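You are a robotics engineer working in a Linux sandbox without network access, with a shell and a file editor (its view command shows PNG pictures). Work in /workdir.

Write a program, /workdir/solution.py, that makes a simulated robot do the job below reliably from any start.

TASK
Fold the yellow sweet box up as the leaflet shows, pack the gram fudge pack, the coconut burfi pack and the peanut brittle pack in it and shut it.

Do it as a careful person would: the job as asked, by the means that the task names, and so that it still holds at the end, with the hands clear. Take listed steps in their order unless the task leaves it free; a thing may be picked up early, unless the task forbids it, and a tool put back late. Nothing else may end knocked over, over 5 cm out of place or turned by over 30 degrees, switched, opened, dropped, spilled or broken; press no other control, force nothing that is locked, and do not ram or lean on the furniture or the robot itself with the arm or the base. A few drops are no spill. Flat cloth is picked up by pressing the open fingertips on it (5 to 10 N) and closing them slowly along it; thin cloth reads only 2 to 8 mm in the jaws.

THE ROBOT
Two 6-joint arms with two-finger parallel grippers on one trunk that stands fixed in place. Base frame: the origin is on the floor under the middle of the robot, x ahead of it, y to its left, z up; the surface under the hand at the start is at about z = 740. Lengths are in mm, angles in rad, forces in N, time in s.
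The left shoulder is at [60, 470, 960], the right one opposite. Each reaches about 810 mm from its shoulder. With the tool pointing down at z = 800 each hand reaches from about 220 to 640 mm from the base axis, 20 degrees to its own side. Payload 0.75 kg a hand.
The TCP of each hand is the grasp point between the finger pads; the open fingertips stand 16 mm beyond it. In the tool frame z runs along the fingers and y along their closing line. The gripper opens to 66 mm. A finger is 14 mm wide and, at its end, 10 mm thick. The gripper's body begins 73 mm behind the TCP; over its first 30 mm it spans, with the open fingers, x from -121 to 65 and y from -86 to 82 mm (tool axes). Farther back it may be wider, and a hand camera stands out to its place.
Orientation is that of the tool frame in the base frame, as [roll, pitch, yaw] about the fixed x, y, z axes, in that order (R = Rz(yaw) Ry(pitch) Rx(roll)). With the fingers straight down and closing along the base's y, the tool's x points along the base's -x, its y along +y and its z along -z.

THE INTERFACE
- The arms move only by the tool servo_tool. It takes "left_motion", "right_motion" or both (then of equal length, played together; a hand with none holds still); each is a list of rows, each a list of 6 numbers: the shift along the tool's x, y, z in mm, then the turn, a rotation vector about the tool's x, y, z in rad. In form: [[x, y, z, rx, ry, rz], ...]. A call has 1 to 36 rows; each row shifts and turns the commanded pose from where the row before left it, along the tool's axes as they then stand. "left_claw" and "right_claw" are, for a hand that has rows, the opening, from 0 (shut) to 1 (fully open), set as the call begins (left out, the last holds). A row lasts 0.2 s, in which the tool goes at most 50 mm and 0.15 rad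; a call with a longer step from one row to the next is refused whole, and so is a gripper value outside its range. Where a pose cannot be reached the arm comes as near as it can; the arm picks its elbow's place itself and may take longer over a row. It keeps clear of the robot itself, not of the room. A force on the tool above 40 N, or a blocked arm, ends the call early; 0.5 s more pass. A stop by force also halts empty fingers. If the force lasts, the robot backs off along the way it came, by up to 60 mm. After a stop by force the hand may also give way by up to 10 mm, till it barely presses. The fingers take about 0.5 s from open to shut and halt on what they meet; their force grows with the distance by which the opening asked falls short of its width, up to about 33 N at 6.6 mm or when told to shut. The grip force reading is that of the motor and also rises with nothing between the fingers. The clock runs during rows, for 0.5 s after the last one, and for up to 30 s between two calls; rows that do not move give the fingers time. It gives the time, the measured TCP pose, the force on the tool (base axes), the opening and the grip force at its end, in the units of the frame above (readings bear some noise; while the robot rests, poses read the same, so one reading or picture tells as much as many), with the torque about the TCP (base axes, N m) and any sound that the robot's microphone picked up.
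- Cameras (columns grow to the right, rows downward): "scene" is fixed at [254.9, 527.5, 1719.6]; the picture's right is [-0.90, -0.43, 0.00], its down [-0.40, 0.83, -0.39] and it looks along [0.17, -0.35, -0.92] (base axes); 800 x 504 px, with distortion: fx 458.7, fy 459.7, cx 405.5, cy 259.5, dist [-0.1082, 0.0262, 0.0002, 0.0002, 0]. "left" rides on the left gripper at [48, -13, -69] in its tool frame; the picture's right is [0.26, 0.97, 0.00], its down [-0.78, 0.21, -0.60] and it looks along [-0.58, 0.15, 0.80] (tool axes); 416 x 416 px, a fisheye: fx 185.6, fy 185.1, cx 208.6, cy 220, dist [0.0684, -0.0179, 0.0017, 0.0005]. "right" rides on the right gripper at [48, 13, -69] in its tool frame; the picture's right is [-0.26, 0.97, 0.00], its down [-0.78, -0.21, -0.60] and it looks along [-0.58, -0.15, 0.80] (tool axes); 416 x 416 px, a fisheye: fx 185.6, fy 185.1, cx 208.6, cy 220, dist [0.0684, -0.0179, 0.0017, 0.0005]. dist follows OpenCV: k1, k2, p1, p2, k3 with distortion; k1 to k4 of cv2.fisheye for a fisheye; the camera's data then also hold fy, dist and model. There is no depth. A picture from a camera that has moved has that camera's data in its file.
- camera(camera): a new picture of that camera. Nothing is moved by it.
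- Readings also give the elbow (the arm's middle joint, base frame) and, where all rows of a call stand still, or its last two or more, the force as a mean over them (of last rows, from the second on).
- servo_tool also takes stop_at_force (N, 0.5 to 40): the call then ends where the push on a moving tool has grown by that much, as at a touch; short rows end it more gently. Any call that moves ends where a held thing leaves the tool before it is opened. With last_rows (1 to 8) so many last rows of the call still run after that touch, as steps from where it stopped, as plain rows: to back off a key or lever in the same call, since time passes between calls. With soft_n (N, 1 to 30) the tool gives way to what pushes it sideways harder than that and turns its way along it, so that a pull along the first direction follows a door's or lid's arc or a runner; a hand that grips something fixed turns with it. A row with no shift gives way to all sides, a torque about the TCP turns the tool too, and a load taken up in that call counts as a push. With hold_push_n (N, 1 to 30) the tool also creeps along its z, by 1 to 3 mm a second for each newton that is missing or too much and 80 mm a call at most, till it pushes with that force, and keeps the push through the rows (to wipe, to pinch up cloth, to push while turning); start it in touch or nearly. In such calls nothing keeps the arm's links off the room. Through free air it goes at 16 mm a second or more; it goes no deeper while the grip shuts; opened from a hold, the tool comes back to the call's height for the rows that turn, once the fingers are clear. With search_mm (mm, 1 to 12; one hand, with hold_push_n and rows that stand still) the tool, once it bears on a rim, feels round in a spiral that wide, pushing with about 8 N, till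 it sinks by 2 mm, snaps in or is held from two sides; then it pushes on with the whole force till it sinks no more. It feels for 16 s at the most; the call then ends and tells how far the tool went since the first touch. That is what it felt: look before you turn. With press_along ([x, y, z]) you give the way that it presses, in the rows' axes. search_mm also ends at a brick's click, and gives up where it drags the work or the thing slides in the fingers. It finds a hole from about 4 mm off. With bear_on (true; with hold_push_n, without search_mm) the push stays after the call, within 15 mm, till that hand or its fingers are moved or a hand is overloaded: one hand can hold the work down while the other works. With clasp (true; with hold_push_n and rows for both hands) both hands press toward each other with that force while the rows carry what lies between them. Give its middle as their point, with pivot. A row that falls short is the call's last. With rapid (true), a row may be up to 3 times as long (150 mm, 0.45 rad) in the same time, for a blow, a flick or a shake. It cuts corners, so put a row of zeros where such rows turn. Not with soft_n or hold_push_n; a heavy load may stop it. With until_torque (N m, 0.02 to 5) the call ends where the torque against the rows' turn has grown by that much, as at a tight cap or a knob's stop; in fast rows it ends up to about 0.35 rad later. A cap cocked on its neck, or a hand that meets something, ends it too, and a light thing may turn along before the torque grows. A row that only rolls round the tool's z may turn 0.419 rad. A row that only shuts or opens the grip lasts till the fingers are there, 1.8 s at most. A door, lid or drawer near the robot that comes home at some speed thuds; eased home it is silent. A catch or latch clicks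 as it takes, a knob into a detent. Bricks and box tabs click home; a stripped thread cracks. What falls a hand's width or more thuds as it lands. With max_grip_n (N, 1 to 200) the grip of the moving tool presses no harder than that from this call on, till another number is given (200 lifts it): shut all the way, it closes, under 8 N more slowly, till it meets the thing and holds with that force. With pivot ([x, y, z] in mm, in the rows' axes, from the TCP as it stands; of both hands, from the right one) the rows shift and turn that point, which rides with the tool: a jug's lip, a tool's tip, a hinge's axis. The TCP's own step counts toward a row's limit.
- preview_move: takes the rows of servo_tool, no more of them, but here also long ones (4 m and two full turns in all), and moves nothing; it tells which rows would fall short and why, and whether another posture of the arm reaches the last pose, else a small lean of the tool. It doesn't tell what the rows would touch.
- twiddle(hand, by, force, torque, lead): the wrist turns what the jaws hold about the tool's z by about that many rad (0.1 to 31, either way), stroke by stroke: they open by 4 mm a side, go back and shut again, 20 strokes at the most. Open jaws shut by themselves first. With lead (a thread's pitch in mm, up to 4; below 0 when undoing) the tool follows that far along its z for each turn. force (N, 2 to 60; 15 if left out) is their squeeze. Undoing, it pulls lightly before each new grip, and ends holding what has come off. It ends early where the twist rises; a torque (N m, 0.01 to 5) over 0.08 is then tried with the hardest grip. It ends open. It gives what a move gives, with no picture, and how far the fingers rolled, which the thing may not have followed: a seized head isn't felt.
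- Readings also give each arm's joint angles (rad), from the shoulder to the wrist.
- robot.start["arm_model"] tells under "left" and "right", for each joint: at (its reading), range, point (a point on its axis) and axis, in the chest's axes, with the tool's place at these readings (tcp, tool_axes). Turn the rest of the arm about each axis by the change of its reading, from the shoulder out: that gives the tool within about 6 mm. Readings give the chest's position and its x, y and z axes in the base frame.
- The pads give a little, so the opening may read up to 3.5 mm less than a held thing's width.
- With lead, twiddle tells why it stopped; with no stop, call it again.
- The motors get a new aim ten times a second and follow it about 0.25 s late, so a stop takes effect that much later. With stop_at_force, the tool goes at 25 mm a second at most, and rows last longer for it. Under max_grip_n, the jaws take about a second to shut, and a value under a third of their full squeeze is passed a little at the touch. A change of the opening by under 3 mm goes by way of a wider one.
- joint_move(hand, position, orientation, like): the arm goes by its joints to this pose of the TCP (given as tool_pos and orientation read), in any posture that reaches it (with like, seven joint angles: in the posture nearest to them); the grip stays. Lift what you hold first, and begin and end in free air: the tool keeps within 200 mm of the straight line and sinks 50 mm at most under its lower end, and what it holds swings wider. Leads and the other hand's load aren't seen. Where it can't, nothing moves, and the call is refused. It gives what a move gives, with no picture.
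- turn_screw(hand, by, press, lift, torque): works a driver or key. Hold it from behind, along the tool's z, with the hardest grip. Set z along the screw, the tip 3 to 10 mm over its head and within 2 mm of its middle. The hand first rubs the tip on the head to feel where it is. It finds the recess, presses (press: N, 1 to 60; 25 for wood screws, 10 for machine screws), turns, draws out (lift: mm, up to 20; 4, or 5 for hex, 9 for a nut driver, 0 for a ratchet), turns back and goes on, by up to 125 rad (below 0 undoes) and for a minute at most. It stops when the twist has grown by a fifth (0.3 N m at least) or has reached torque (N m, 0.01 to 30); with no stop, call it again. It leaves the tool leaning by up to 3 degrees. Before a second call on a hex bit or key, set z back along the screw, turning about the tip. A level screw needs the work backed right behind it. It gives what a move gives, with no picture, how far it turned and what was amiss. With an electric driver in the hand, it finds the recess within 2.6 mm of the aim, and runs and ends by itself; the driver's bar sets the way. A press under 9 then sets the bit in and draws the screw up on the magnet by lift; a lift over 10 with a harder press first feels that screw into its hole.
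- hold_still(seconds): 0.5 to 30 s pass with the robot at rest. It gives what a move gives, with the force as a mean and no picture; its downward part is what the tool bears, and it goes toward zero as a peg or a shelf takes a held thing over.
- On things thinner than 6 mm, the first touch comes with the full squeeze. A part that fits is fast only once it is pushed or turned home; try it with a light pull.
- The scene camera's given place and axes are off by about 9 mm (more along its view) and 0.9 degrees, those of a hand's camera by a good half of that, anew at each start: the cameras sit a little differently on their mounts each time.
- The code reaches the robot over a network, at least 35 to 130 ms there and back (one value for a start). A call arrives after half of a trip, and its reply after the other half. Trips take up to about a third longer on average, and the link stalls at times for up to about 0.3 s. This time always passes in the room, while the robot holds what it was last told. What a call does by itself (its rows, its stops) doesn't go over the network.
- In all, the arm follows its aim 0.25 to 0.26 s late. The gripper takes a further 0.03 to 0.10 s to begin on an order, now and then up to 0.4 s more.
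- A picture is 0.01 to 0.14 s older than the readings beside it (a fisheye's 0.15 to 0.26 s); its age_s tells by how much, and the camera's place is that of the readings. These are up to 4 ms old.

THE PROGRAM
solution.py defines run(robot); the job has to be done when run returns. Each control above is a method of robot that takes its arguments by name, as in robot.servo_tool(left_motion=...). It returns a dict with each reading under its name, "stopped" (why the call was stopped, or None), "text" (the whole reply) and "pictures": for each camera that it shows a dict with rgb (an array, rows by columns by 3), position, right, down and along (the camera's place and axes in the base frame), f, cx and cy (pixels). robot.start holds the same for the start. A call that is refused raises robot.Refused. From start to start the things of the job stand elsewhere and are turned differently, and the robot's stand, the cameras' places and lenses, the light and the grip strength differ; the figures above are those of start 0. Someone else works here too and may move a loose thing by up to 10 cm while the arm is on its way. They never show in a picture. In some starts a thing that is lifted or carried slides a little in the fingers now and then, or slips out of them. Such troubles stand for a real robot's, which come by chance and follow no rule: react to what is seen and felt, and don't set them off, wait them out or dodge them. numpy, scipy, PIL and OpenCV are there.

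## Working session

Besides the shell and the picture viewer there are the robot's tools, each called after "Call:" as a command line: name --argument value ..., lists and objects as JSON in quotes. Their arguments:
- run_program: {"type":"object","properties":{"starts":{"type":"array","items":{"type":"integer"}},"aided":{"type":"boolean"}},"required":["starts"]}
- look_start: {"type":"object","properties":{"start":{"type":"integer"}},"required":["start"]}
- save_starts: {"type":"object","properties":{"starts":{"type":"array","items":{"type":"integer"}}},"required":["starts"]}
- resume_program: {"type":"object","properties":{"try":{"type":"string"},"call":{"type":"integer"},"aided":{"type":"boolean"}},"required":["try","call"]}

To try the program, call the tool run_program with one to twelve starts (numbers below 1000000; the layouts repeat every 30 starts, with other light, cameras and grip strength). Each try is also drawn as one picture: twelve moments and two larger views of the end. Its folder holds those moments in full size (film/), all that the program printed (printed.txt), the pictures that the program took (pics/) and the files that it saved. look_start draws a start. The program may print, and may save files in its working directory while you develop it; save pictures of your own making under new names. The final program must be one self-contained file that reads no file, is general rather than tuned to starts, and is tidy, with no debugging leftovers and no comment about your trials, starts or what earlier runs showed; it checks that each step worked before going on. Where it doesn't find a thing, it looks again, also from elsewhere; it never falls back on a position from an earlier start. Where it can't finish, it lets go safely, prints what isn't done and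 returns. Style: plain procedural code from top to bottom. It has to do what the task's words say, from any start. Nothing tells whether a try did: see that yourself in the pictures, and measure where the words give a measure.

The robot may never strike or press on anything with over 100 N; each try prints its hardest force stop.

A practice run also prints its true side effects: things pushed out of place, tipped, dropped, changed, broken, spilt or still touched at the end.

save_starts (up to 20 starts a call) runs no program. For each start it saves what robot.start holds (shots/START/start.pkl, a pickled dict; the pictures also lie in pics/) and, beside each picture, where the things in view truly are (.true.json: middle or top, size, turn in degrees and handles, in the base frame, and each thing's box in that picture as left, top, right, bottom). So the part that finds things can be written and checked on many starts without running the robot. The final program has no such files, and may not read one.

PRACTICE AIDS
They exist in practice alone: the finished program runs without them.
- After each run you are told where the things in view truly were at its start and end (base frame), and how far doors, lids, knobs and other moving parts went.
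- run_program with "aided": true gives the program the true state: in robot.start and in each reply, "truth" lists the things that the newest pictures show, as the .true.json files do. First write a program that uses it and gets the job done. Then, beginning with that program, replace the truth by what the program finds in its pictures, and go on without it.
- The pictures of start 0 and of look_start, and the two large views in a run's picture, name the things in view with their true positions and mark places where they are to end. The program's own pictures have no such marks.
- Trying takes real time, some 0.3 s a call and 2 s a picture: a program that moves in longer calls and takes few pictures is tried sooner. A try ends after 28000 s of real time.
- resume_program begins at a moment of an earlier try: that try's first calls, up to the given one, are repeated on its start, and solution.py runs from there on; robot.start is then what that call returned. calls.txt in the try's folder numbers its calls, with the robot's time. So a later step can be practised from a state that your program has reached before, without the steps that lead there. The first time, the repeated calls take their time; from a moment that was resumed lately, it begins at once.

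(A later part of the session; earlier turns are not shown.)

```bash
cd /workdir; cat src/a_arm.py
```

```text
"""Folds the yellow sweet box, packs the three sweet packs in it and shuts it.

Lengths are in mm. Poses are 4 x 4 matrices. The box frame has its origin in the
middle of the box's floor, x to the right and y toward the lid.
"""
import cv2
import numpy as np
from scipy.ndimage import map_coordinates
from scipy.optimize import least_squares
from scipy.spatial.transform import Rotation, Slerp

TABLE = 740.0
HANDS = ("left", "right")
SIDE = {"left": -1.0, "right": 1.0}
UP = np.array([0.0, 0.0, 1.0])

UPPER_ARM, ELBOW_OFFSET, FOREARM, HAND_LENGTH = 300.0, 59.55, 300.0, 199.7
JOINT_LOW = np.array([-3.054, -1.815, 0.22, -3.054, -1.832, -3.054])
JOINT_HIGH = np.array([3.054, 1.221, 3.106, 3.054, 2.199, 3.054])
JOINT_STIFFNESS = np.array([43.0, 265.0, 227.0, 10.4, 37.0, 10.4])
TIP, PAD, OPENING = 16.0, 10.0, 66.0

world = {}


class Trouble(Exception):
    """A step did not work and cannot be put right."""


# ---------------------------------------------------------------- geometry

def unit(v):
    v = np.asarray(v, float)
    return v / np.linalg.norm(v)


def sind(degrees):
    return np.sin(np.radians(degrees))


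def cosd(degrees):
    return np.cos(np.radians(degrees))


def wrap(degrees):
    return (degrees + 180.0) % 360.0 - 180.0


def rot_y(a):
    c, s = np.cos(a), np.sin(a)
    return np.array([[c, 0, s], [0, 1, 0], [-s, 0, c]])


def rot_z(a):
    c, s = np.cos(a), np.sin(a)
    return np.array([[c, -s, 0], [s, c, 0], [0, 0, 1]])


def rotation(vector):
    return cv2.Rodrigues(np.asarray(vector, float))[0]


def rotation_vector(matrix):
    return Rotation.from_matrix(matrix).as_rotvec()


def pose(position=(0, 0, 0), axes=np.eye(3)):
    result = np.eye(4)
    result[:3, :3], result[:3, 3] = axes, position
    return result


def inverse(p):
    return pose(-p[:3, :3].T @ p[:3, 3], p[:3, :3].T)


def apply(p, points):
    return np.asarray(points, float) @ p[:3, :3].T + p[:3, 3]


def turn_about(point, axis, degrees):
    axes = rotation(unit(axis) * np.radians(degrees))
    return pose(point - axes @ np.asarray(point, float), axes)


def flat_pose(x, y, yaw, z=TABLE):
    return pose((x, y, z), rot_z(np.radians(yaw)))


def tool_axes(along, closing):
    z = unit(along)
    y = unit(closing - z * (np.asarray(closing, float) @ z))
    return np.column_stack([np.cross(y, z), y, z])


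def leaning(heading, tilt):
    """The direction that points down, tilted toward a heading."""
    return np.array([cosd(heading) * sind(tilt), sind(heading) * sind(tilt), -cosd(tilt)])


def tool_at(point, axes, spot=(0, 0, TIP)):
    """The tool pose that puts a spot of the tool on a point."""
    return pose(np.asarray(point, float) - axes @ np.asarray(spot, float), axes)


def raised(p, height):
    return pose(UP * height) @ p


# ---------------------------------------------------------------- the arms

def arm_points(hand, q):
    """The tool pose, the elbow and the wrist for these joint angles."""
    axes = rot_z(SIDE[hand] * q[0]) @ rot_y(q[1])
    elbow = world["shoulder"][hand] + axes @ [ELBOW_OFFSET, 0, UPPER_ARM]
    axes = axes @ rot_y(q[2])
    wrist = elbow + axes[:, 2] * FOREARM
    axes = axes @ rot_z(SIDE[hand] * q[3]) @ rot_y(q[4]) @ rot_z(SIDE[hand] * q[5])
    return pose(wrist + axes[:, 2] * HAND_LENGTH, axes), elbow, wrist


def forward(hand, q):
    return arm_points(hand, q)[0]


def joints_for(hand, p, near=None):
    """The joint angles for a tool pose; beyond reach, those of the stretched arm."""
    wrist = p[:3, 3] - p[:3, 2] * HAND_LENGTH - world["shoulder"][hand]
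    upper, skew = np.hypot(ELBOW_OFFSET, UPPER_ARM), np.arctan2(ELBOW_OFFSET, UPPER_ARM)
    bend = np.arccos(np.clip((wrist @ wrist - upper ** 2 - FOREARM ** 2) / (2 * upper * FOREARM), -1, 1))
    heading = np.arctan2(wrist[1], wrist[0])
    lift = (np.arctan2(np.hypot(wrist[0], wrist[1]), wrist[2]) - skew
            - np.arctan2(FOREARM * np.sin(bend), upper + FOREARM * np.cos(bend)))
    m = (rot_z(heading) @ rot_y(lift + bend + skew)).T @ p[:3, :3]
    s = SIDE[hand]
    options = [np.array([s * heading, lift, bend + skew, s * np.arctan2(g * m[1, 2], g * m[0, 2]),
                         g * np.arccos(np.clip(m[2, 2], -1, 1)), s * np.arctan2(g * m[2, 1], -g * m[2, 0])])
               for g in (1, -1)]
    if near is None:
        return options[0]
    for q in options:
        q[3::2] += 2 * np.pi * np.round((near[3::2] - q[3::2]) / (2 * np.pi))
    return min(options, key=lambda q: np.abs(q - near).sum())


def jacobian(hand, q):
    """The tool's shift (m) and turn per joint angle."""
    here = forward(hand, q)
    columns = []
    for step in 1e-5 * np.eye(6):
        there = forward(hand, q + step)
        spin = there[:3, :3] @ here[:3, :3].T
        columns.append(np.r_[(there[:3, 3] - here[:3, 3]) / 1000, spin[2, 1], spin[0, 2], spin[1, 0]] / 1e-5)
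    return np.array(columns).T


def read_pose(hand):
    reply = world["reply"]
    return pose(reply[hand + "_tool_pos"], Rotation.from_euler("xyz", reply[hand + "_orientation"]).as_matrix())


def read_joints(hand):
    coarse = np.delete(world["reply"][hand + "_joint angles"], 2)
    fine = joints_for(hand, read_pose(hand), coarse)
    return fine if np.abs(fine - coarse).max() < 0.02 else coarse


def true_joints(hand):
    return read_joints(hand) + world["offset"][hand]


def true_pose(hand):
    return forward(hand, true_joints(hand))


def aimed_pose(hand):
    return forward(hand, world["aim"][hand])


def gap(hand):
    return world["reply"][hand + "_finger_gap"]


def friction_and_sag(hand, q):
    """How far each joint lags behind its command, and how far the weight pulls it."""
    tool, elbow, wrist = arm_points(hand, q)
    out = rot_z(SIDE[hand] * q[0])[:, 0]
    levers = (np.array([elbow, wrist, tool[:3, 3]]) - world["shoulder"][hand]) @ out
    load = levers @ [0.0092, 0.0092, 0.004]
    lag = np.radians([0.15, 0.125 * load, 0.25, 0.15, 0.22, 0.15])
    return lag, np.radians([0, 0.07 * load, 0.1, 0, 0, 0])


def start_arms(robot):
    start = robot.start
    world.update(robot=robot, reply=start, sounds="")
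    world["shoulder"] = {h: np.array(start["arm_model"][h]["point"][1]) + [0, 0, 960] for h in HANDS}
    for key in ("offset", "lead", "trim"):
        world[key] = {h: np.zeros(6) for h in HANDS}
    world["push"] = {h: np.zeros(3) for h in HANDS}
    world["aim"] = {h: read_joints(h) for h in HANDS}
    world["command"] = {h: read_pose(h) for h in HANDS}


def between(a, b, count):
    turns = Slerp([0, 1], Rotation.from_matrix([a[:3, :3], b[:3, :3]]))
    return [pose(a[:3, 3] + (b[:3, 3] - a[:3, 3]) * t, turns(t).as_matrix())
            for t in np.arange(1, count + 1) / count]


def steps_between(a, b, step, turn):
    angle = np.linalg.norm(rotation_vector(a[:3, :3].T @ b[:3, :3]))
    return max(1, int(np.ceil(max(np.linalg.norm(b[:3, 3] - a[:3, 3]) / step, angle / turn) - 1e-6)))


def joint_path(hand, poses, step=25.0, turn=0.1):
    """Joint angles along straight lines through the poses."""
    q, path = world["aim"][hand], []
    last = forward(hand, q)
    for goal in poses:
        for p in between(last, goal, steps_between(last, goal, step, turn)):
            q = joints_for(hand, p, q)
            path.append(q)
        last = goal
    return path


def command_for(hand, q):
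    """The pose to command so that the soft joints come to q and press with the hand's push."""
    lag, sag = friction_and_sag(hand, q)
    world["lead"][hand] = np.clip(world["lead"][hand] + 12 * (q - world["aim"][hand]), -lag, lag)
    world["aim"][hand] = q
    spring = jacobian(hand, q)[:3].T @ world["push"][hand] / JOINT_STIFFNESS
    return forward(hand, q - world["offset"][hand] + world["lead"][hand] + world["trim"][hand] + spring - sag)


def play(paths, grips=None, **options):
    """Plays joint paths, one entry a row. Returns False if the robot stopped them early."""
    count = max(len(path) for path in paths.values())
    rows = {hand: [] for hand in paths}
    for i in range(count):
        goals = {h: command_for(h, path[min(i, len(path) - 1)]) for h, path in paths.items()}
        parts = max(steps_between(world["command"][h], goals[h], 48.0, 0.145) for h in paths)
        for hand in paths:
            for p in between(world["command"][hand], goals[hand], parts):
                step = inverse(world["command"][hand]) @ p
                rows[hand].append(np.r_[step[:3, 3], rotation_vector(step[:3, :3])].tolist())
                world["command"][hand] = p
    for first in range(0, max(len(r) for r in rows.values()), 36):
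        call = {hand + "_motion": rows[hand][first:first + 36] for hand in paths}
        for hand, width in (grips or {}).items():
            call[hand + "_claw"] = float(np.clip(width / OPENING, 0, 1))
        world["reply"] = reply = world["robot"].servo_tool(**call, **options)
        world["sounds"] += str(reply.get("sound", ""))
        if reply["stopped"]:
            for hand in paths:
                world["command"][hand] = read_pose(hand)
                world["aim"][hand] = true_joints(hand)
                world["lead"][hand], world["trim"][hand] = np.zeros(6), np.zeros(6)
                world["push"][hand] = np.zeros(3)
            return False
    return True


def move(hand, *poses, grip=None, step=25.0, turn=0.1, wait=0, **options):
    """Moves a hand along straight lines; the grip (mm) is set as the move begins."""
    path = joint_path(hand, poses, step, turn) or [world["aim"][hand]]
    return play({hand: path + [path[-1]] * wait}, None if grip is None else {hand: grip}, **options)


def set_grip(hand, width, wait=2, **options):
    return move(hand, grip=width, wait=wait, **options)


def press(hand, force):
    """Leans the hand on what it touches with this force (N, base axes)."""
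    before = world["push"][hand]
    for share in (0.5, 1.0):
        world["push"][hand] = before + (np.asarray(force, float) - before) * share
        if not move(hand):
            return False
    return True


def settle(hand, tolerance=0.8, tries=4):
    """Trims the command until the hand, in free air, stands where it is aimed."""
    for _ in range(tries):
        q = world["aim"][hand]
        miss = q - true_joints(hand)
        effect = jacobian(hand, q) * miss
        if np.linalg.norm(effect[:3].sum(1)) * 1000 < tolerance and np.linalg.norm(effect[3:].sum(1)) < 0.008:
            return
        matters = np.maximum(np.linalg.norm(effect[:3], axis=0) * 1000, np.abs(miss) * 120) > 0.4 * tolerance
        lead = np.where(matters, np.sign(miss) * friction_and_sag(hand, q)[0], world["lead"][hand])
        onward = matters & (lead * world["lead"][hand] > 0)
        trim = world["trim"][hand] + np.where(onward, miss, np.where(matters, 0.5 * miss, 0))
        world["trim"][hand], world["lead"][hand] = np.clip(trim, -0.04, 0.04), lead
        move(hand)


def swing_path(hand, goal):
    """A path that is straight in the joints."""
    q, target = world["aim"][hand], joints_for(hand, goal)
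    count = int(max(np.abs(target - q).max() / 0.11, np.linalg.norm(goal[:3, 3] - aimed_pose(hand)[:3, 3]) / 32)) + 1
    world["trim"][hand] = np.zeros(6)
    return [q + (target - q) * (i + 1) / count for i in range(count)]


def swing(hand, goal, grip=None):
    return play({hand: swing_path(hand, goal)}, None if grip is None else {hand: grip})
```

```bash
cd /workdir; cat src/b_cam.py
```

```text
# ---------------------------------------------------------------- cameras

def given_camera(picture):
    axes = np.column_stack([picture["right"], picture["down"], picture["along"]])
    return pose(picture["position"], Rotation.from_matrix(axes).as_matrix())


def project(picture, camera, points):
    q = (np.asarray(points, float) - camera[:3, 3]) @ camera[:3, :3]
    k = picture["dist"]
    if picture["model"] == "fisheye":
        radius = np.hypot(q[..., 0], q[..., 1]) + 1e-9
        t = np.minimum(np.arctan2(radius, q[..., 2]), 1.7)
        scale = t * (1 + t ** 2 * (k[0] + t ** 2 * (k[1] + t ** 2 * (k[2] + t ** 2 * k[3])))) / radius
        x, y = q[..., 0] * scale, q[..., 1] * scale
    else:
        depth = np.maximum(q[..., 2], 1e-3)
        a, b = q[..., 0] / depth, q[..., 1] / depth
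        r2 = np.minimum(a * a + b * b, 3.0)
        scale = 1 + r2 * (k[0] + r2 * (k[1] + r2 * k[4]))
        x = a * scale + 2 * k[2] * a * b + k[3] * (r2 + 2 * a * a)
        y = b * scale + k[2] * (r2 + 2 * b * b) + 2 * k[3] * a * b
    return np.stack([picture["f"] * x + picture["cx"], picture["fy"] * y + picture["cy"]], -1)


def sample(image, pixels):
    return map_coordinates(image, [pixels[..., 1], pixels[..., 0]], order=1)


def prepare(picture, name):
    """Adds to a picture what the searches need, and the arms' readings at that moment."""
    rgb = cv2.GaussianBlur(picture["rgb"].astype(np.float32), (0, 0), 0.7)
    return dict(picture, name=name, smooth=rgb, bright=rgb.max(-1),
                yellow=(rgb[..., 1] - rgb[..., 2]) / (rgb[..., 1] + rgb[..., 2] + 8),
                joints={h: read_joints(h) for h in HANDS}, gaps={h: gap(h) for h in HANDS})


def look(name):
    if name in HANDS:
        world["reply"] = world["robot"].hold_still(seconds=0.5)
    return prepare(world["robot"].camera(camera=name)["pictures"][name], name)


def camera_of(picture):
    name = picture["name"]
    if name == "scene":
        return world["mount"][name]
    return forward(name, picture["joints"][name] + world["offset"][name]) @ world["mount"][name]


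def nudged(p, change):
    return pose(p[:3, 3] + change[:3], rotation(change[3:6]) @ p[:3, :3])


def image_normals(picture, camera, points, tangents, outward):
    """The pixels of edge points and the edges' outward normals in the picture."""
    pixels = project(picture, camera, points)
    along = project(picture, camera, points + 0.5 * tangents) - pixels
    normals = np.stack([along[:, 1], -along[:, 0]], -1) / (np.linalg.norm(along, axis=1, keepdims=True) + 1e-9)
    sign = ((project(picture, camera, points + 0.5 * outward) - pixels) * normals).sum(1)
    return pixels, normals * np.where(sign < 0, -1, 1)[:, None]


def peaks(response, places):
    """The place and height of each row's maximum, and whether it is a true peak."""
    k = np.clip(response.argmax(1), 1, response.shape[1] - 2)
    a, b, c = (response[np.arange(len(k)), k + d] for d in (-1, 0, 1))
    shift = np.clip(0.5 * (a - c) / (a - 2 * b + c - 1e-9), -1, 1) * (places[1] - places[0])
    return places[k] + shift, b, (b >= a) & (b >= c) & (a > 0) & (c > 0)


def top_view(picture, xs, ys, height=TABLE):
    """The picture resampled on a level grid; rows follow xs and columns ys."""
    grid = np.stack(np.meshgrid(xs, ys, [height], indexing="ij"), -1)[:, :, 0]
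    pixels = project(picture, camera_of(picture), grid).astype(np.float32)
    return cv2.remap(picture["smooth"], pixels[..., 0], pixels[..., 1], cv2.INTER_LINEAR)


# ---------------------------------------------------------------- calibration

CARD = 1.6
HALF_OUTLINE = np.array([
    (10, -133.2), (94, -133.2), (94, -131.7), (128, -129.5), (151.2, -114.5), (151.2, -66), (151.5, -62.2),
    (169.5, -62.2), (169.5, -59), (245.7, -56), (245.7, -44), (247.6, -43), (247.6, -20), (245.7, -19),
    (245.7, 19), (247.6, 20), (247.6, 43), (245.7, 44), (245.7, 56), (169.5, 59), (169.5, 62.2), (151.5, 62.2),
    (151.2, 66), (151.2, 115), (128, 130), (98, 132), (98, 137), (110, 141.5), (126.5, 153.5), (151.9, 185),
    (151.9, 226), (87.5, 249), (87.5, 254), (83.7, 254), (83.7, 300), (79.5, 310.5), (73.5, 316.5), (63, 321.2),
    (0, 321.2)])
OUTLINE = np.vstack([HALF_OUTLINE, HALF_OUTLINE[-2::-1] * [-1, 1]])


def edge_samples(corners, spacing=6.0):
    """Points, tangents and outward normals along a counterclockwise chain of corners."""
    points, tangents = [], []
    for a, b in zip(corners[:-1], corners[1:]):
        length = np.linalg.norm(b - a)
        count = max(1, int((length - 3) / spacing)) if length > 7 else 0
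        for i in range(count):
            tangents.append(np.r_[(b - a) / length, 0])
            points.append(np.r_[a, 0] + tangents[-1] * (1.5 + (length - 3) * (i + 0.5) / count))
    points, tangents = np.reshape(points, (-1, 3)), np.reshape(tangents, (-1, 3))
    return points, tangents, np.cross(tangents, UP)


def outline_edges(picture, camera, box, reach):
    """Finds the flat blank's outline within reach (pixels) of where it is expected."""
    points, tangents, outward = edge_samples(OUTLINE)
    points = points + UP * CARD
    pixels, normals = image_normals(picture, camera, apply(box, points), tangents @ box[:3, :3].T,
                                    outward @ box[:3, :3].T)
    places = np.arange(-reach - 2, reach + 2.01, 0.5)
    scan = pixels[:, None] + normals[:, None] * places[:, None]
    yellow, bright = sample(picture["yellow"], scan), sample(picture["bright"], scan)
    alike = np.minimum(bright[:, :-4], bright[:, 4:]) > 0.5 * np.maximum(bright[:, :-4], bright[:, 4:])
    fall = (yellow[:, :-4] - yellow[:, 4:]) * (alike & (yellow[:, :-4] > 0.25) & (yellow[:, 4:] > 0.03))
    shift, height, good = peaks(fall, places[2:-2])
    good &= height > 0.08
    return points[good], (pixels + normals * shift[:, None])[good], normals[good]


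def edge_misses(picture, camera, points, pixels, normals):
    return ((project(picture, camera, points) - pixels) * normals).sum(1)


def camera_on_blank(picture, box, reaches):
    """The camera pose that best lays the blank's outline on the picture, and the edges found."""
    guess, change = camera_of(picture), np.zeros(6)
    scale = np.array([20, 20, 20, 0.07, 0.07, 0.07])
    for reach in reaches:
        points, pixels, normals = outline_edges(picture, nudged(guess, change * scale), box, reach)

        def misses(x):
            return np.r_[edge_misses(picture, nudged(guess, x * scale), apply(box, points), pixels, normals), x]

        change = least_squares(misses, change, loss="cauchy", f_scale=max(0.5, reach / 4)).x
    return (points, pixels, normals), np.abs(misses(change)[:-6])


def finger_edges(hand, opening):
    """Points, tangents and outward directions on the outline of the two fingertips."""
    points, tangents, outward = [], [], []
    for side in (-1, 1):
        far = side * SIDE[hand] > 0
        front, back = np.array([8.56, side * opening / 2, TIP]), np.array([-1.76, side * opening / 2, TIP])
        inside = np.array([3, side * (opening / 2 + 2), 0])
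        lines = [(front, unit(back - front), np.linspace(2, 8, 6)),
                 (back, np.array([-0.099 if far else -0.211, 0, -1]), np.linspace(2, 18, 10)),
                 (front, np.array([0.244 if far else 0.218, side * 0.35, -1]), np.linspace(2, 18, 10))]
        for origin, direction, places in lines:
            for t in places:
                points.append(origin + direction * t)
                tangents.append(direction)
                outward.append(unit(points[-1] - inside))
    return np.array(points), np.array(tangents), np.array(outward)


def find_fingers(picture, mount):
    """Finds the open fingertips in a hand's picture; they show how its camera sits."""
    points, tangents, outward = finger_edges(picture["name"], OPENING)
    normals = image_normals(picture, mount, points, tangents, outward)[1]
    red = picture["smooth"][..., 0]
    shifts = np.stack(np.meshgrid(*[np.arange(-13, 13.1)] * 3), -1).reshape(-1, 3)
    pixels = project(picture, mount, points - shifts[:, None])
    contrast = np.log((sample(red, pixels + 2 * normals) + 25) / (sample(red, pixels - 2 * normals) + 25))
    shift = shifts[np.clip(contrast, -0.5, 0.5).mean(1).argmax()]
    for reach in (4, 2, 2):
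        pixels, places = project(picture, mount, points - shift), np.arange(-reach - 1, reach + 1.01, 0.25)
        scan = sample(red, pixels[:, None] + normals[:, None] * places[:, None])
        rise = scan[:, 8:] - scan[:, :-8]
        weight = np.maximum(rise - 0.5 * rise.max(1, keepdims=True), 0) + 1e-9
        pixels = pixels + normals * ((weight * places[4:-4]).sum(1) / weight.sum(1))[:, None]
        good = rise.max(1) > 12
        shift = least_squares(lambda x: np.r_[edge_misses(picture, mount, points - x, pixels, normals) * good, x / 20],
                              shift, loss="cauchy", f_scale=0.5).x
    return shift, (points[good], pixels[good], normals[good])


def find_blank(pictures):
    """Searches the whole table for the flat blank. Returns x, y, yaw and a score up to 1."""
    cell = 4.0
    xs, ys = np.arange(-200, 1000, cell), np.arange(-450, 1000, cell)
    votes = np.zeros((len(xs), len(ys)), np.float32)
    for picture in pictures:
        rgb = top_view(picture, xs, ys)
        yellow = (rgb[..., 1] - rgb[..., 2]) / (rgb[..., 1] + rgb[..., 2] + 8)
        is_yellow = (yellow > 0.3) & (rgb[..., 1] > 0.68 * rgb[..., 0]) & (rgb[..., 1] < rgb[..., 0] * 1.05)
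        votes += np.where(is_yellow, 1, np.where(rgb.max(-1) > 70, -1, 0))
    votes, best, half = np.clip(votes, -1, 1), (0, 0, 0, -1), 88
    for yaw in range(-180, 180, 3):
        corners = OUTLINE @ rot_z(np.radians(yaw))[:2, :2].T / cell + half
        shape = cv2.fillPoly(np.zeros((2 * half + 1, 2 * half + 1), np.float32),
                             [np.round(corners[:, ::-1]).astype(np.int32)], 1)
        template = 2 * shape - cv2.dilate(shape, np.ones((9, 9)))
        scores = cv2.matchTemplate(votes, template, cv2.TM_CCORR) / shape.sum()
        row, column = np.unravel_index(scores.argmax(), scores.shape)
        best = max(best, (xs[row + half], ys[column + half], yaw, scores.max()), key=lambda b: b[3])
    return best


def calibrate(pictures, fingers):
    """Fits the joints' offsets, the cameras' mounts and the blank's place to pictures of the flat blank."""
    place, mounts = np.array(world["place"]), world["given"]
    scale = np.r_[[20, 20, 5], [0.035] * 12, ([5] * 3 + [0.007] * 3) * 2, [8] * 3 + [0.012] * 3]

    def adopt(x):
        x = x * scale
        world["place"] = place + x[:3]
        world["offset"] = {"left": x[3:9], "right": x[9:15]}
        world["mount"] = {name: nudged(mounts[name], x[i:i + 6])
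                          for name, i in (("left", 15), ("right", 21), ("scene", 27))}
        return flat_pose(*world["place"])

    def misses(x):
        box = adopt(x)
        parts = [edge_misses(p, camera_of(p), apply(box, e[0]), e[1], e[2]) for p, e in views]
        parts += [edge_misses(p, world["mount"][p["name"]], *e) for p, e in fingers]
        return np.concatenate(parts + [x])

    views = []
    for picture in pictures:
        edges, miss = camera_on_blank(picture, flat_pose(*place), (24, 16, 10, 6, 4, 2.5))
        if np.sum(miss < 0.7) > max(35, 0.6 * len(miss)):
            views.append((picture, edges))
    x = least_squares(misses, np.zeros(len(scale)), loss="soft_l1", max_nfev=25).x
    for reach in (4, 2):
        box = adopt(x)
        views = [(p, outline_edges(p, camera_of(p), box, reach)) for p in pictures]
        x = least_squares(misses, x, loss="cauchy", f_scale=0.6, max_nfev=15).x
    box = adopt(x)
    return [np.sum(np.abs(edge_misses(p, camera_of(p), apply(box, e[0]), e[1], e[2])) < 1) for p, e in views]
```

```bash
cd /workdir; cat dev/lib0.py dev/lib1.py dev/e5.py dev/e4.py; cat lastlog; cat dev/mont.py; python3 -c "
import json
d=json.load(open('shots/0/pics/000_scene.true.json'))
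print(json.dumps(d)[:5000])"
```

```text
import numpy as np, cv2, pickle, json
from scipy.spatial.transform import Rotation as Rot, Slerp
np.set_printoptions(precision=1, suppress=True, linewidth=200)
def rpy(o): return Rot.from_euler('xyz', o).as_matrix()
def unit(v):
    v=np.asarray(v,float); return v/np.linalg.norm(v)
def frame(z,y):
    z=unit(z); y=np.asarray(y,float); y=unit(y-z*(y@z)); return np.column_stack([np.cross(y,z),y,z])
def rz(a): return Rot.from_euler('z',a,degrees=True).as_matrix()
S={}
def log(*a,**k):
    with open('log.txt','a') as f: print(*a,file=f,**k)

def init(robot):
    S['r']=robot; S['last']=robot.start; S['cmd']={h:pose(h) for h in('left','right')}
def pose(h,r=None):
    r=r or S['last']; return np.array(r[h+'_tool_pos'],float), rpy(r[h+'_orientation'])
def path(a,pts,mm,rad,n=None):
    out=[]
    for b in pts:
        k=n or max(1,int(np.ceil(max(np.linalg.norm(b[0]-a[0])/mm,Rot.from_matrix(a[1].T@b[1]).magnitude()/rad))))
        sl=Slerp([0,1],Rot.from_matrix([a[1],b[1]]))
        for i in range(1,k+1): out.append((a[0]+(b[0]-a[0])*i/k,sl(i/k).as_matrix()))
        a=b
    return out
def rows(a,ps):
    o=[]
    for b in ps:
        o.append([float(x) for x in np.r_[a[1].T@(b[0]-a[0]),Rot.from_matrix(a[1].T@b[1]).as_rotvec()]]); a=b
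    return o
def go(mm=30,rad=0.12,claw={},**kw):
    tg={h:kw.pop(h) for h in('left','right') if h in kw}
    ps={}
    for h,t in tg.items():
        if not isinstance(t,list): t=[t]
        t=[(np.array(p,float),R) for p,R in t]
        ps[h]=path(S['cmd'][h],t,mm,rad)
    n=max(len(p) for p in ps.values())
    for h in ps: ps[h]+= [ps[h][-1]]*(n-len(ps[h]))
    for i in range(0,n,36):
        a=dict(kw)
        for h in ps:
            a[h+'_motion']=rows(S['cmd'][h],ps[h][i:i+36]); S['cmd'][h]=ps[h][i:i+36][-1]
            if h in claw: a[h+'_claw']=claw[h]
        r=S['r'].servo_tool(**a); S['last']=r
        if r['stopped']:
            log('STOP',r['stopped'])
            for h in ps: S['cmd'][h]=pose(h)
            break
    return r
def show(h,tag=''):
    p,R=pose(h); c,Rc=S['cmd'][h]; r=S['last']
    log(tag,h,'t',r['time'],'pos',p,'err',p-c,np.degrees(Rot.from_matrix(R@Rc.T).as_rotvec()),'F',np.array(r[h+'_ft_force']),'gap',r[h+'_finger_gap'],r[h+'_grasp_force'],'q',r[h+'_joint angles'])
def cam(c):
    r=S['r'].camera(camera=c); return r
DOWN=frame([0,0,-1],[0,1,0])
TR={}
def truth(r=None):
    r=r or S['last']
    for t in r.get('truth',[]): TR[t['name'].replace('yellow sweet box','box').replace('box ','')]=t
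    return {t['name'].replace('yellow sweet box','box').replace('box ',''):t for t in r.get('truth',[])}
def angles(r=None):
    t=truth(r)
    s=' '.join('%s=%.0f'%(''.join(w[0] for w in k.split()) if k!='lid' else k,v['now']) for k,v in sorted(t.items()) if 'now' in v and abs(v['now'])>0.6)
    if 'box' in t: s+=' | box %s yaw %s tilt %s'%(t['box']['centre'],t['box']['yaw'],t['box']['tilt'])
    return s
def boxframe():
    truth(); b=TR['box']; return np.array([b['centre'][0],b['centre'][1],740.]), rz(b['yaw'])
def tipose(p,R,side=0,gap=66):
    return (np.array(p,float)-R@np.array([3.5,side*gap/2,16.]),R)
def tip(h,side=0):
    p,R=pose(h); return p+R@np.array([3.5,side*S['last'][h+'_finger_gap']/2,16.])
def lean(az,tilt):
    a=np.radians(az); t=np.radians(tilt)
    return np.array([np.cos(a)*np.sin(t),np.sin(a)*np.sin(t),-np.cos(t)])
SH={'left':np.array([60.,470,960]),'right':np.array([60.,-470,960])}
SG={'left':-1.,'right':1.}
QLO=np.array([-3.054,-1.815,0.035,-3.054,-1.8326,-3.054]); QHI=np.array([3.054,1.2217,3.107,3.054,2.199,3.054])
def Rx(a): c,s=np.cos(a),np.sin(a); return np.array([[1,0,0],[0,c,-s],[0,s,c]])
def Ry(a): c,s=np.cos(a),np.sin(a); return np.array([[c,0,s],[0,1,0],[-s,0,c]])
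def Rz(a): c,s=np.cos(a),np.sin(a); return np.array([[c,-s,0],[s,c,0],[0,0,1]])
def fk(h,q,full=False):
    s=SG[h]; R=Rz(s*q[0])@Ry(q[1]); e=SH[h]+R@[59.55,0,300]; R=R@Ry(q[2]); w=e+R@[0,0,300]
    R=R@Rz(s*q[3])@Ry(q[4])@Rz(s*q[5]); p=w+R@[0,0,199.7]
    return (p,R,e,w) if full else (p,R)
def ik(h,p,R,flip=False):
    s=SG[h]; w=p-R[:,2]*199.7-SH[h]; a=np.arctan2(w[1],w[0]); r=np.hypot(w[0],w[1]); d=np.linalg.norm(w)
    L1=np.hypot(59.55,300); o=np.arctan2(59.55,300); c=(d*d-L1*L1-9e4)/(600*L1)
    if abs(c)>1: return None
    b=np.arccos(c); q1=np.arctan2(r,w[2])-np.arctan2(300*np.sin(b),L1+300*c)-o; q2=b+o
    M=(Rz(a)@Ry(q1+q2)).T@R; g=-1 if flip else 1
    return np.array([s*a,q1,q2,s*np.arctan2(g*M[1,2],g*M[0,2]),g*np.arccos(np.clip(M[2,2],-1,1)),s*np.arctan2(g*M[2,1],-g*M[2,0])])
def qnow(h,r=None):
    q=(r or S['last'])[h+'_joint angles']; return np.array([q[0],q[1],q[3],q[4],q[5],q[6]])
def feas(h,p,R):
    q=ik(h,p,R); return q is not None and (q>QLO+0.05).all() and (q<QHI-0.05).all()
def mul(a,b): return (a[0]+a[1]@b[0],a[1]@b[1])
def inv(a): return (-a[1].T@a[0],a[1].T)
ERR={h:(np.zeros(3),np.eye(3)) for h in SG}; MT={}
def mounts(start):
    s=pickle.load(open('/workdir/shots/%d/start.pkl'%start,'rb')) if isinstance(start,int) else start
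    for h in SG: MT[h]=fit_mount(s['pictures'][h],h,66)[0]
def tpose(h): return mul(pose(h),ERR[h])
def calib(h,sel=None):
    r=cam(h); pic=r['pictures'][h]; truth(r); c,B=boxframe(); c=c+[0,0,1.5]; P,N,I=model()
    k=np.ones(len(P),bool) if sel is None else sel(P)
    cp,e,ok,res=fitcam(pic,c+P[k]@B.T,N[k]@B.T,mul(tpose(h),MT[h]),rngs=(20,12,7,4,2.5,2.5))
    ERR[h]=mul(inv(pose(h)),mul(cp,inv(MT[h]))); log('calib',h,ok.sum(),round(np.median(abs(res)),2),ERR[h][0],np.degrees(Rot.from_matrix(ERR[h][1]).as_rotvec()))
def gt(**kw):
    for h in SG:
        if h in kw:
            t=kw[h] if isinstance(kw[h],list) else [kw[h]]
            kw[h]=[mul((np.array(p,float),R),inv(ERR[h])) for p,R in t]
    return go(**kw)
def at(p,R,off=(0,0,16)): return (np.array(p,float)-R@np.array(off,float),R)
def tpt(h,off=(0,0,16)):
    p,R=tpose(h); return p+R@np.array(off,float)
def btip(h,off=(0,0,16)):
    c,B=boxframe(); return B.T@(tpt(h,off)-c)
def run(robot):
    init(robot); rng=np.random.default_rng(1)
    go(left=([350,380,1000],DOWN),right=([300,-100,1000],DOWN))
    truth(cam('scene'))
    c,B=boxframe(); out=[]
    for h,n in(('left',36),('right',14)):
        k=0
        while k<n:
            if h=='left':
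                p=np.array([rng.uniform(300,520),rng.uniform(c[1]-130,c[1]+200),rng.uniform(830,920)]); z=lean(rng.uniform(0,360),rng.uniform(0,45))
            else:
                p=np.array([rng.uniform(280,450),rng.uniform(c[1]-300,c[1]-50),rng.uniform(850,920)]); z=lean(rng.uniform(20,130),rng.uniform(0,55))
            a=rng.uniform(0,6.28); R=frame(z,[np.cos(a),np.sin(a),0]); q=ik(h,p,R)
            if not feas(h,p,R) or q[4]<0.25 or abs(q[5])>2.5 or abs(q[3])>1.3: continue
            w=fk(h,q,True)[3]; cp=mul((p,R),MOUNT[h])
            if w[0]<230 or w[0]>600 or (p+R@[-121,0,-100])[0]>590 or unit(c+B[:,1]*50-cp[0])@cp[1][:,2]<0.75: continue
            q0=ik(h,*S['cmd'][h]); m=int(np.abs(q-q0).max()/0.09)+2
            pts=[fk(h,q0+(q-q0)*i/m) for i in range(1,m+1)]
            if min(x[0][2] for x in pts)<815: continue
            r=go(**{h:pts},mm=49,rad=0.149); r=robot.hold_still(seconds=0.5); S['last']=r
            pic=cam(h)['pictures'][h]; k+=1
            out.append(dict(h=h,pic=pic,qc=q,q0=q0,q=qnow(h),pose=pose(h),F=r[h+'_ft_force'],M=r[h+'_moment'],box=(c,B)))
        if h=='left':
            q=ik(h,np.array([330,560,1000.]),DOWN); q0=ik(h,*S['cmd'][h]); go(left=[fk(h,q0+(q-q0)*i/30) for i in range(1,31)])
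    pickle.dump((robot.start['pictures'],out),open('out.pkl','wb'))
def run(robot):
    init(robot); mounts(robot.start)
    go(left=([350,380,1000],DOWN),right=([300,-100,1000],DOWN))
    truth(cam('scene'))
    c,B=boxframe(); W=lambda x,y,z: c+B@np.array([x,y,z])
    Rr=frame(lean(67,40),[-1,0.4,0])
    go(right=tipose(W(60,30,60),Rr),claw={'right':0}); 
    go(right=tipose(W(60,30,-25),Rr),mm=10); show('right')
    c,B=boxframe()
    Rl=frame([0,0,-1],-B[:,0]); O=(0,-10,16)
    gt(left=at(W(-156,92,60),Rl,O)); calib('left',lambda P:P[:,0]<100)
    gt(left=at(W(-155,92,20),Rl,O),claw={'left':0}); log(btip('left',O))
    for z in range(10,-6,-2):
        r=gt(left=at(W(-155,92,z),Rl,O)); log(z,btip('left',O),r['left_ft_force'])
        if r['left_ft_force'][2]>9: break
    for x in range(-152,-143,2):
        r=gt(left=at(W(x,92,z+1.5),Rl,O)); log(x,btip('left',O),r['left_ft_force'],angles())
    cam('left')
    for a in list(range(5,50,5))+list(range(50,131,10)):
        t=np.radians(a); L=57-6
        r=gt(left=at(W(-94-L*np.cos(t),92,z+1.5+min(57*np.sin(t),40)),Rl,O)); log(a,btip('left',O),r['left_ft_force'],angles())
    cam('scene')
    r=gt(left=at(W(-150,92,42),Rl,O),mm=10); log(angles())
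    for i in range(3): robot.hold_still(seconds=10); log(angles(go(left=S['cmd']['left'])))
#!/bin/bash
d=$(ls -d /workdir/runs/* | sort -V | tail -1); cut -c1-${1:-200} $d/log.txt; tail -8 $d/printed.txt
import sys, cv2, numpy as np
# usage: mont.py out cols scale file[:x0,y0,x1,y1] ...
out=sys.argv[1]; cols=int(sys.argv[2]); W=int(sys.argv[3]); ims=[]
for a in sys.argv[4:]:
    f,_,c=a.partition(':'); im=cv2.imread(f)
    if im is None: print('missing',f); continue
    if c:
        x0,y0,x1,y1=map(int,c.split(',')); im=im[y0:y1,x0:x1]
    s=W/im.shape[1]; im=cv2.resize(im,(W,int(im.shape[0]*s)),interpolation=cv2.INTER_CUBIC if s>1 else cv2.INTER_AREA)
    im=(255*(im/255.)**0.75).astype(np.uint8)
    cv2.putText(im,f.split('/')[-1][:-4],(3,14),0,0.5,(0,255,255),1); ims.append(im)
H=max(i.shape[0] for i in ims)
ims=[np.pad(i,((0,H-i.shape[0]),(0,0),(0,0))) for i in ims]
while len(ims)%cols: ims.append(ims[0]*0)
cv2.imwrite(out,np.vstack([np.hstack(ims[i:i+cols]) for i in range(0,len(ims),cols)]))
{"time_s": 0.0, "things": [{"name": "yellow sweet box", "centre": [347.0, 310.0, 741.0], "size": [194.0, 122.0, 2.0], "yaw": -107.0, "tilt": 0, "foot_top_z": [740.0, 742.0], "box": [354, 286, 444, 378]}, {"name": "gram fudge pack", "centre": [419.0, -28.0, 753.0], "size": [95.0, 42.0, 18.0], "yaw": -109.0, "tilt": 0, "foot_top_z": [744.0, 762.0], "box": [419, 167, 458, 205]}, {"name": "yellow sweet box inside", "top": [351.0, 309.0, 742.0], "size": [152.0, 96.0], "yaw": -107.0}, {"name": "coconut burfi pack", "centre": [489.0, -54.0, 753.0], "size": [95.0, 42.0, 18.0], "yaw": -114.0, "tilt": 0, "foot_top_z": [744.0, 762.0], "box": [396, 149, 436, 184]}, {"name": "peanut brittle pack", "centre": [559.0, -81.0, 753.0], "size": [95.0, 42.0, 18.0], "yaw": -110.0, "tilt": 0, "foot_top_z":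 [744.0, 762.0], "box": [376, 131, 415, 166]}, {"name": "yellow sweet box back wall", "centre": [440.0, 282.0, 741.0], "moves": "turns", "axis": [-0.29, -0.96, 0.0], "pivot": [406.0, 293.0, 741.0], "now": -0.0, "shut_open": [90.0, 0.0], "box": [331, 275, 390, 338]}, {"name": "yellow sweet box front wall", "centre": [254.0, 338.0, 741.0], "moves": "turns", "axis": [0.29, 0.96, 0.0], "pivot": [288.0, 328.0, 741.0], "now": 0.0, "shut_open": [90.0, 0.0], "box": [397, 325, 467, 401]}, {"name": "yellow sweet box left outer wall", "centre": [385.0, 438.0, 741.0], "moves": "turns", "axis": [0.96, -0.29, 0.0], "pivot": [375.0, 403.0, 741.0], "now": -0.0, "shut_open": [90.0, 0.0], "box": [329, 339, 396, 406]}, {"name": "yellow sweet box left back ear", "centre": [474.0, 399.0, 741.0], "handles": [[476.0, 421.0, 741.0]], "moves": "turns", "axis": [0.96, -0.29, 0.0], "pivot": [468.0, 372.0, 741.0], "now": 0.0, "shut_open": [90.0, 0.0], "box": [318, 316, 354, 356]}, {"name": "yellow sweet box left front ear", "centre": [290.0, 454.0, 741.0], "handles": [[300.0, 474.0, 741.0]], "moves": "turns", "axis": [0.96, -0.29, 0.0], "pivot": [280.0, 429.0, 741.0], "now": -0.0, "shut_open": [90.0, 0.0], "box": [381, 378, 423, 417]}, {"name": "yellow sweet box left wall top", "centre": [397.0, 476.0, 741.0], "moves": "turns", "axis": [0.96, -0.29, 0.0], "pivot": [396.0, 473.0, 741.0], "now": 0.0, "shut_open": [90.0, 0.0], "box": [329, 366, 371, 406]}, {"name": "yellow sweet box right outer wall", "centre": [309.0, 182.0, 741.0], "moves": "turns", "axis": [-0.96, 0.29, 0.0], "pivot": [319.0, 217.0, 741.0], "now": 0.0, "shut_open": [90.0, 0.0], "box": [467, 281, 477, 289]}, {"name": "yellow sweet box right back ear", "centre": [404.0, 166.0, 741.0], "handles": [[394.0, 146.0, 741.0]], "moves": "turns",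 "axis": [-0.96, 0.29, 0.0], "pivot": [414.0, 192.0, 741.0], "now": 0.0, "shut_open": [90.0, 0.0]}, {"name": "yellow sweet box right front ear", "centre": [220.0, 221.0, 741.0], "handles": [[217.0, 199.0, 741.0]], "moves": "turns", "axis": [-0.96, 0.29, 0.0], "pivot": [226.0, 248.0, 741.0], "now": -0.0, "shut_open": [90.0, 0.0]}, {"name": "yellow sweet box left inner wall", "centre": [408.0, 512.0, 741.0], "handles": [[416.0, 539.0, 741.0]], "moves": "turns", "axis": [0.96, -0.29, 0.0], "pivot": [397.0, 478.0, 741.0], "now": 0.0, "shut_open": [90.0, 0.0], "box": [305, 367, 370, 432]}, {"name": "yellow sweet box lid", "centre": [532.0, 255.0, 741.0], "moves": "turns", "axis": [-0.29, -0.96, 0.0], "pivot": [475.0, 272.0, 741.0], "now": -0.0, "shut_open": [90.0, 0.0], "box": [296, 228, 365, 313]}]}
```

View /workdir/start0/pics/000_scene.png

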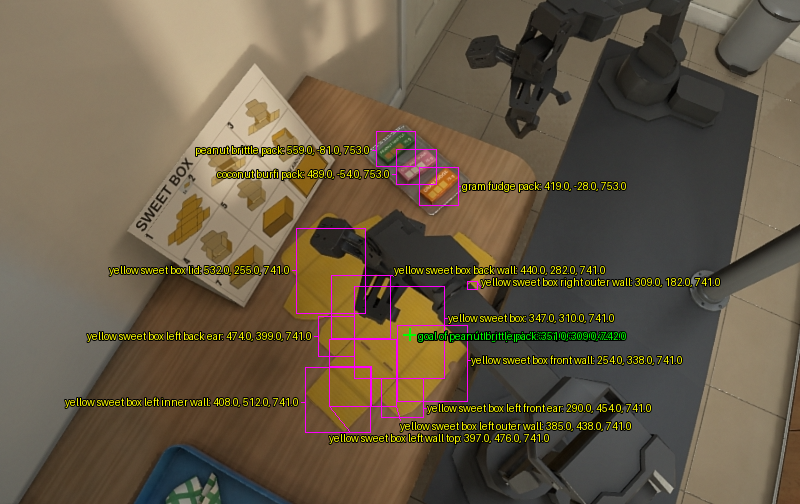

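```bash
cd /workdir; tail -5 runs/009_start28/calls.txt; head -5 runs/009_start28/calls.txt | cut -c1-300; ls runs/009_start28 runs/009_start28/film | head -40; python3 -c "
import pickle
s=pickle.load(open('shots/28/start.pkl','rb'))
print(s.keys()); print(s['text'][:1500]); print({k:v for k,v in s['pictures']['left'].items() if k!='rgb'})"; cat runs/008*/calls.txt | tail -12 | cut -c1-250
```

```text
152 264.1 s hold_still
153 264.1 s camera
154 271.0 s servo_tool
155 272.1 s hold_still
156 272.1 s camera
1 2.0 s servo_tool
2 2.1 s camera
3 5.4 s servo_tool
4 6.5 s hold_still
5 6.6 s camera
runs/009_start28:
calls.txt
film
film.png
out.pkl
pics
printed.txt
solution.py

runs/009_start28/film:
00_0s.png
01_18s.png
02_42s.png
03_54s.png
04_70s.png
05_90s.png
06_117s.png
07_139s.png
08_168s.png
09_193s.png
10_231s.png
11_272s.png
dict_keys(['stopped', 'text', 'time', 'left_tool_pos', 'left_orientation', 'left_ft_force', 'left_moment', 'left_finger_gap', 'left_grasp_force', 'left_joint angles', 'left_elbow', 'right_tool_pos', 'right_orientation', 'right_ft_force', 'right_moment', 'right_finger_gap', 'right_grasp_force', 'right_joint angles', 'right_elbow', 'chest position', 'chest axes', 'pictures', 'arm_model'])
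time: 0.0
left_tool_pos: [364.3, 206.2, 1052.8]
left_orientation: [3.133, -0.008, 3.141]
left_ft_force: [-1.1, 0.8, -0.3]
left_moment: [-0.03, 0.01, 0.03]
left_finger_gap: 65.8
left_grasp_force: 0.1
left_joint angles: [0.714, 0.155, 0.0, 1.398, 0.0, 1.6, 0.714]
left_elbow: [142.4, 401.3, 1246.6]
right_tool_pos: [347.8, -63.0, 988.3]
right_orientation: [-3.13, -0.009, -3.14]
right_ft_force: [0.0, -0.2, -0.4]
right_moment: [0.04, -0.03, 0.02]
right_finger_gap: 66.0
right_grasp_force: 0.1
right_joint angles: [0.955, 0.524, 0.0, 1.054, 0.0, 1.58, 0.953]
right_elbow: [176.0, -302.6, 1190.2]
chest position: [0.0, -0.1, 960.1]
chest axes: [[1.0, 0.0, 0.0], [0.0, 1.0, 0.0], [0.0, 0.0, 1.0]]
{'position': array([ 317.3,  192.6, 1121.8]), 'right': array([-0.2559,  0.9667,  0.0099]), 'down': array([0.7814, 0.2008, 0.5908]), 'along': array([ 0.5691,  0.1589, -0.8068]), 'f': 185.6, 'cx': 208.6, 'cy': 220.0, 'fy': 185.1, 'dist': array([ 0.0684, -0.0179,  0.0017,  0.0005]), 'model': 'fisheye', 'age_s': 0.164}
35 33.4 s servo_tool
36 34.2 s servo_tool
37 35.0 s servo_tool
38 35.8 s servo_tool
39 35.9 s camera
40 38.3 s servo_tool
41 48.9 s hold_still
42 49.7 s servo_tool
43 60.3 s hold_still
44 61.0 s servo_tool
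45 71.6 s hold_still
46 72.5 s servo_tool
```

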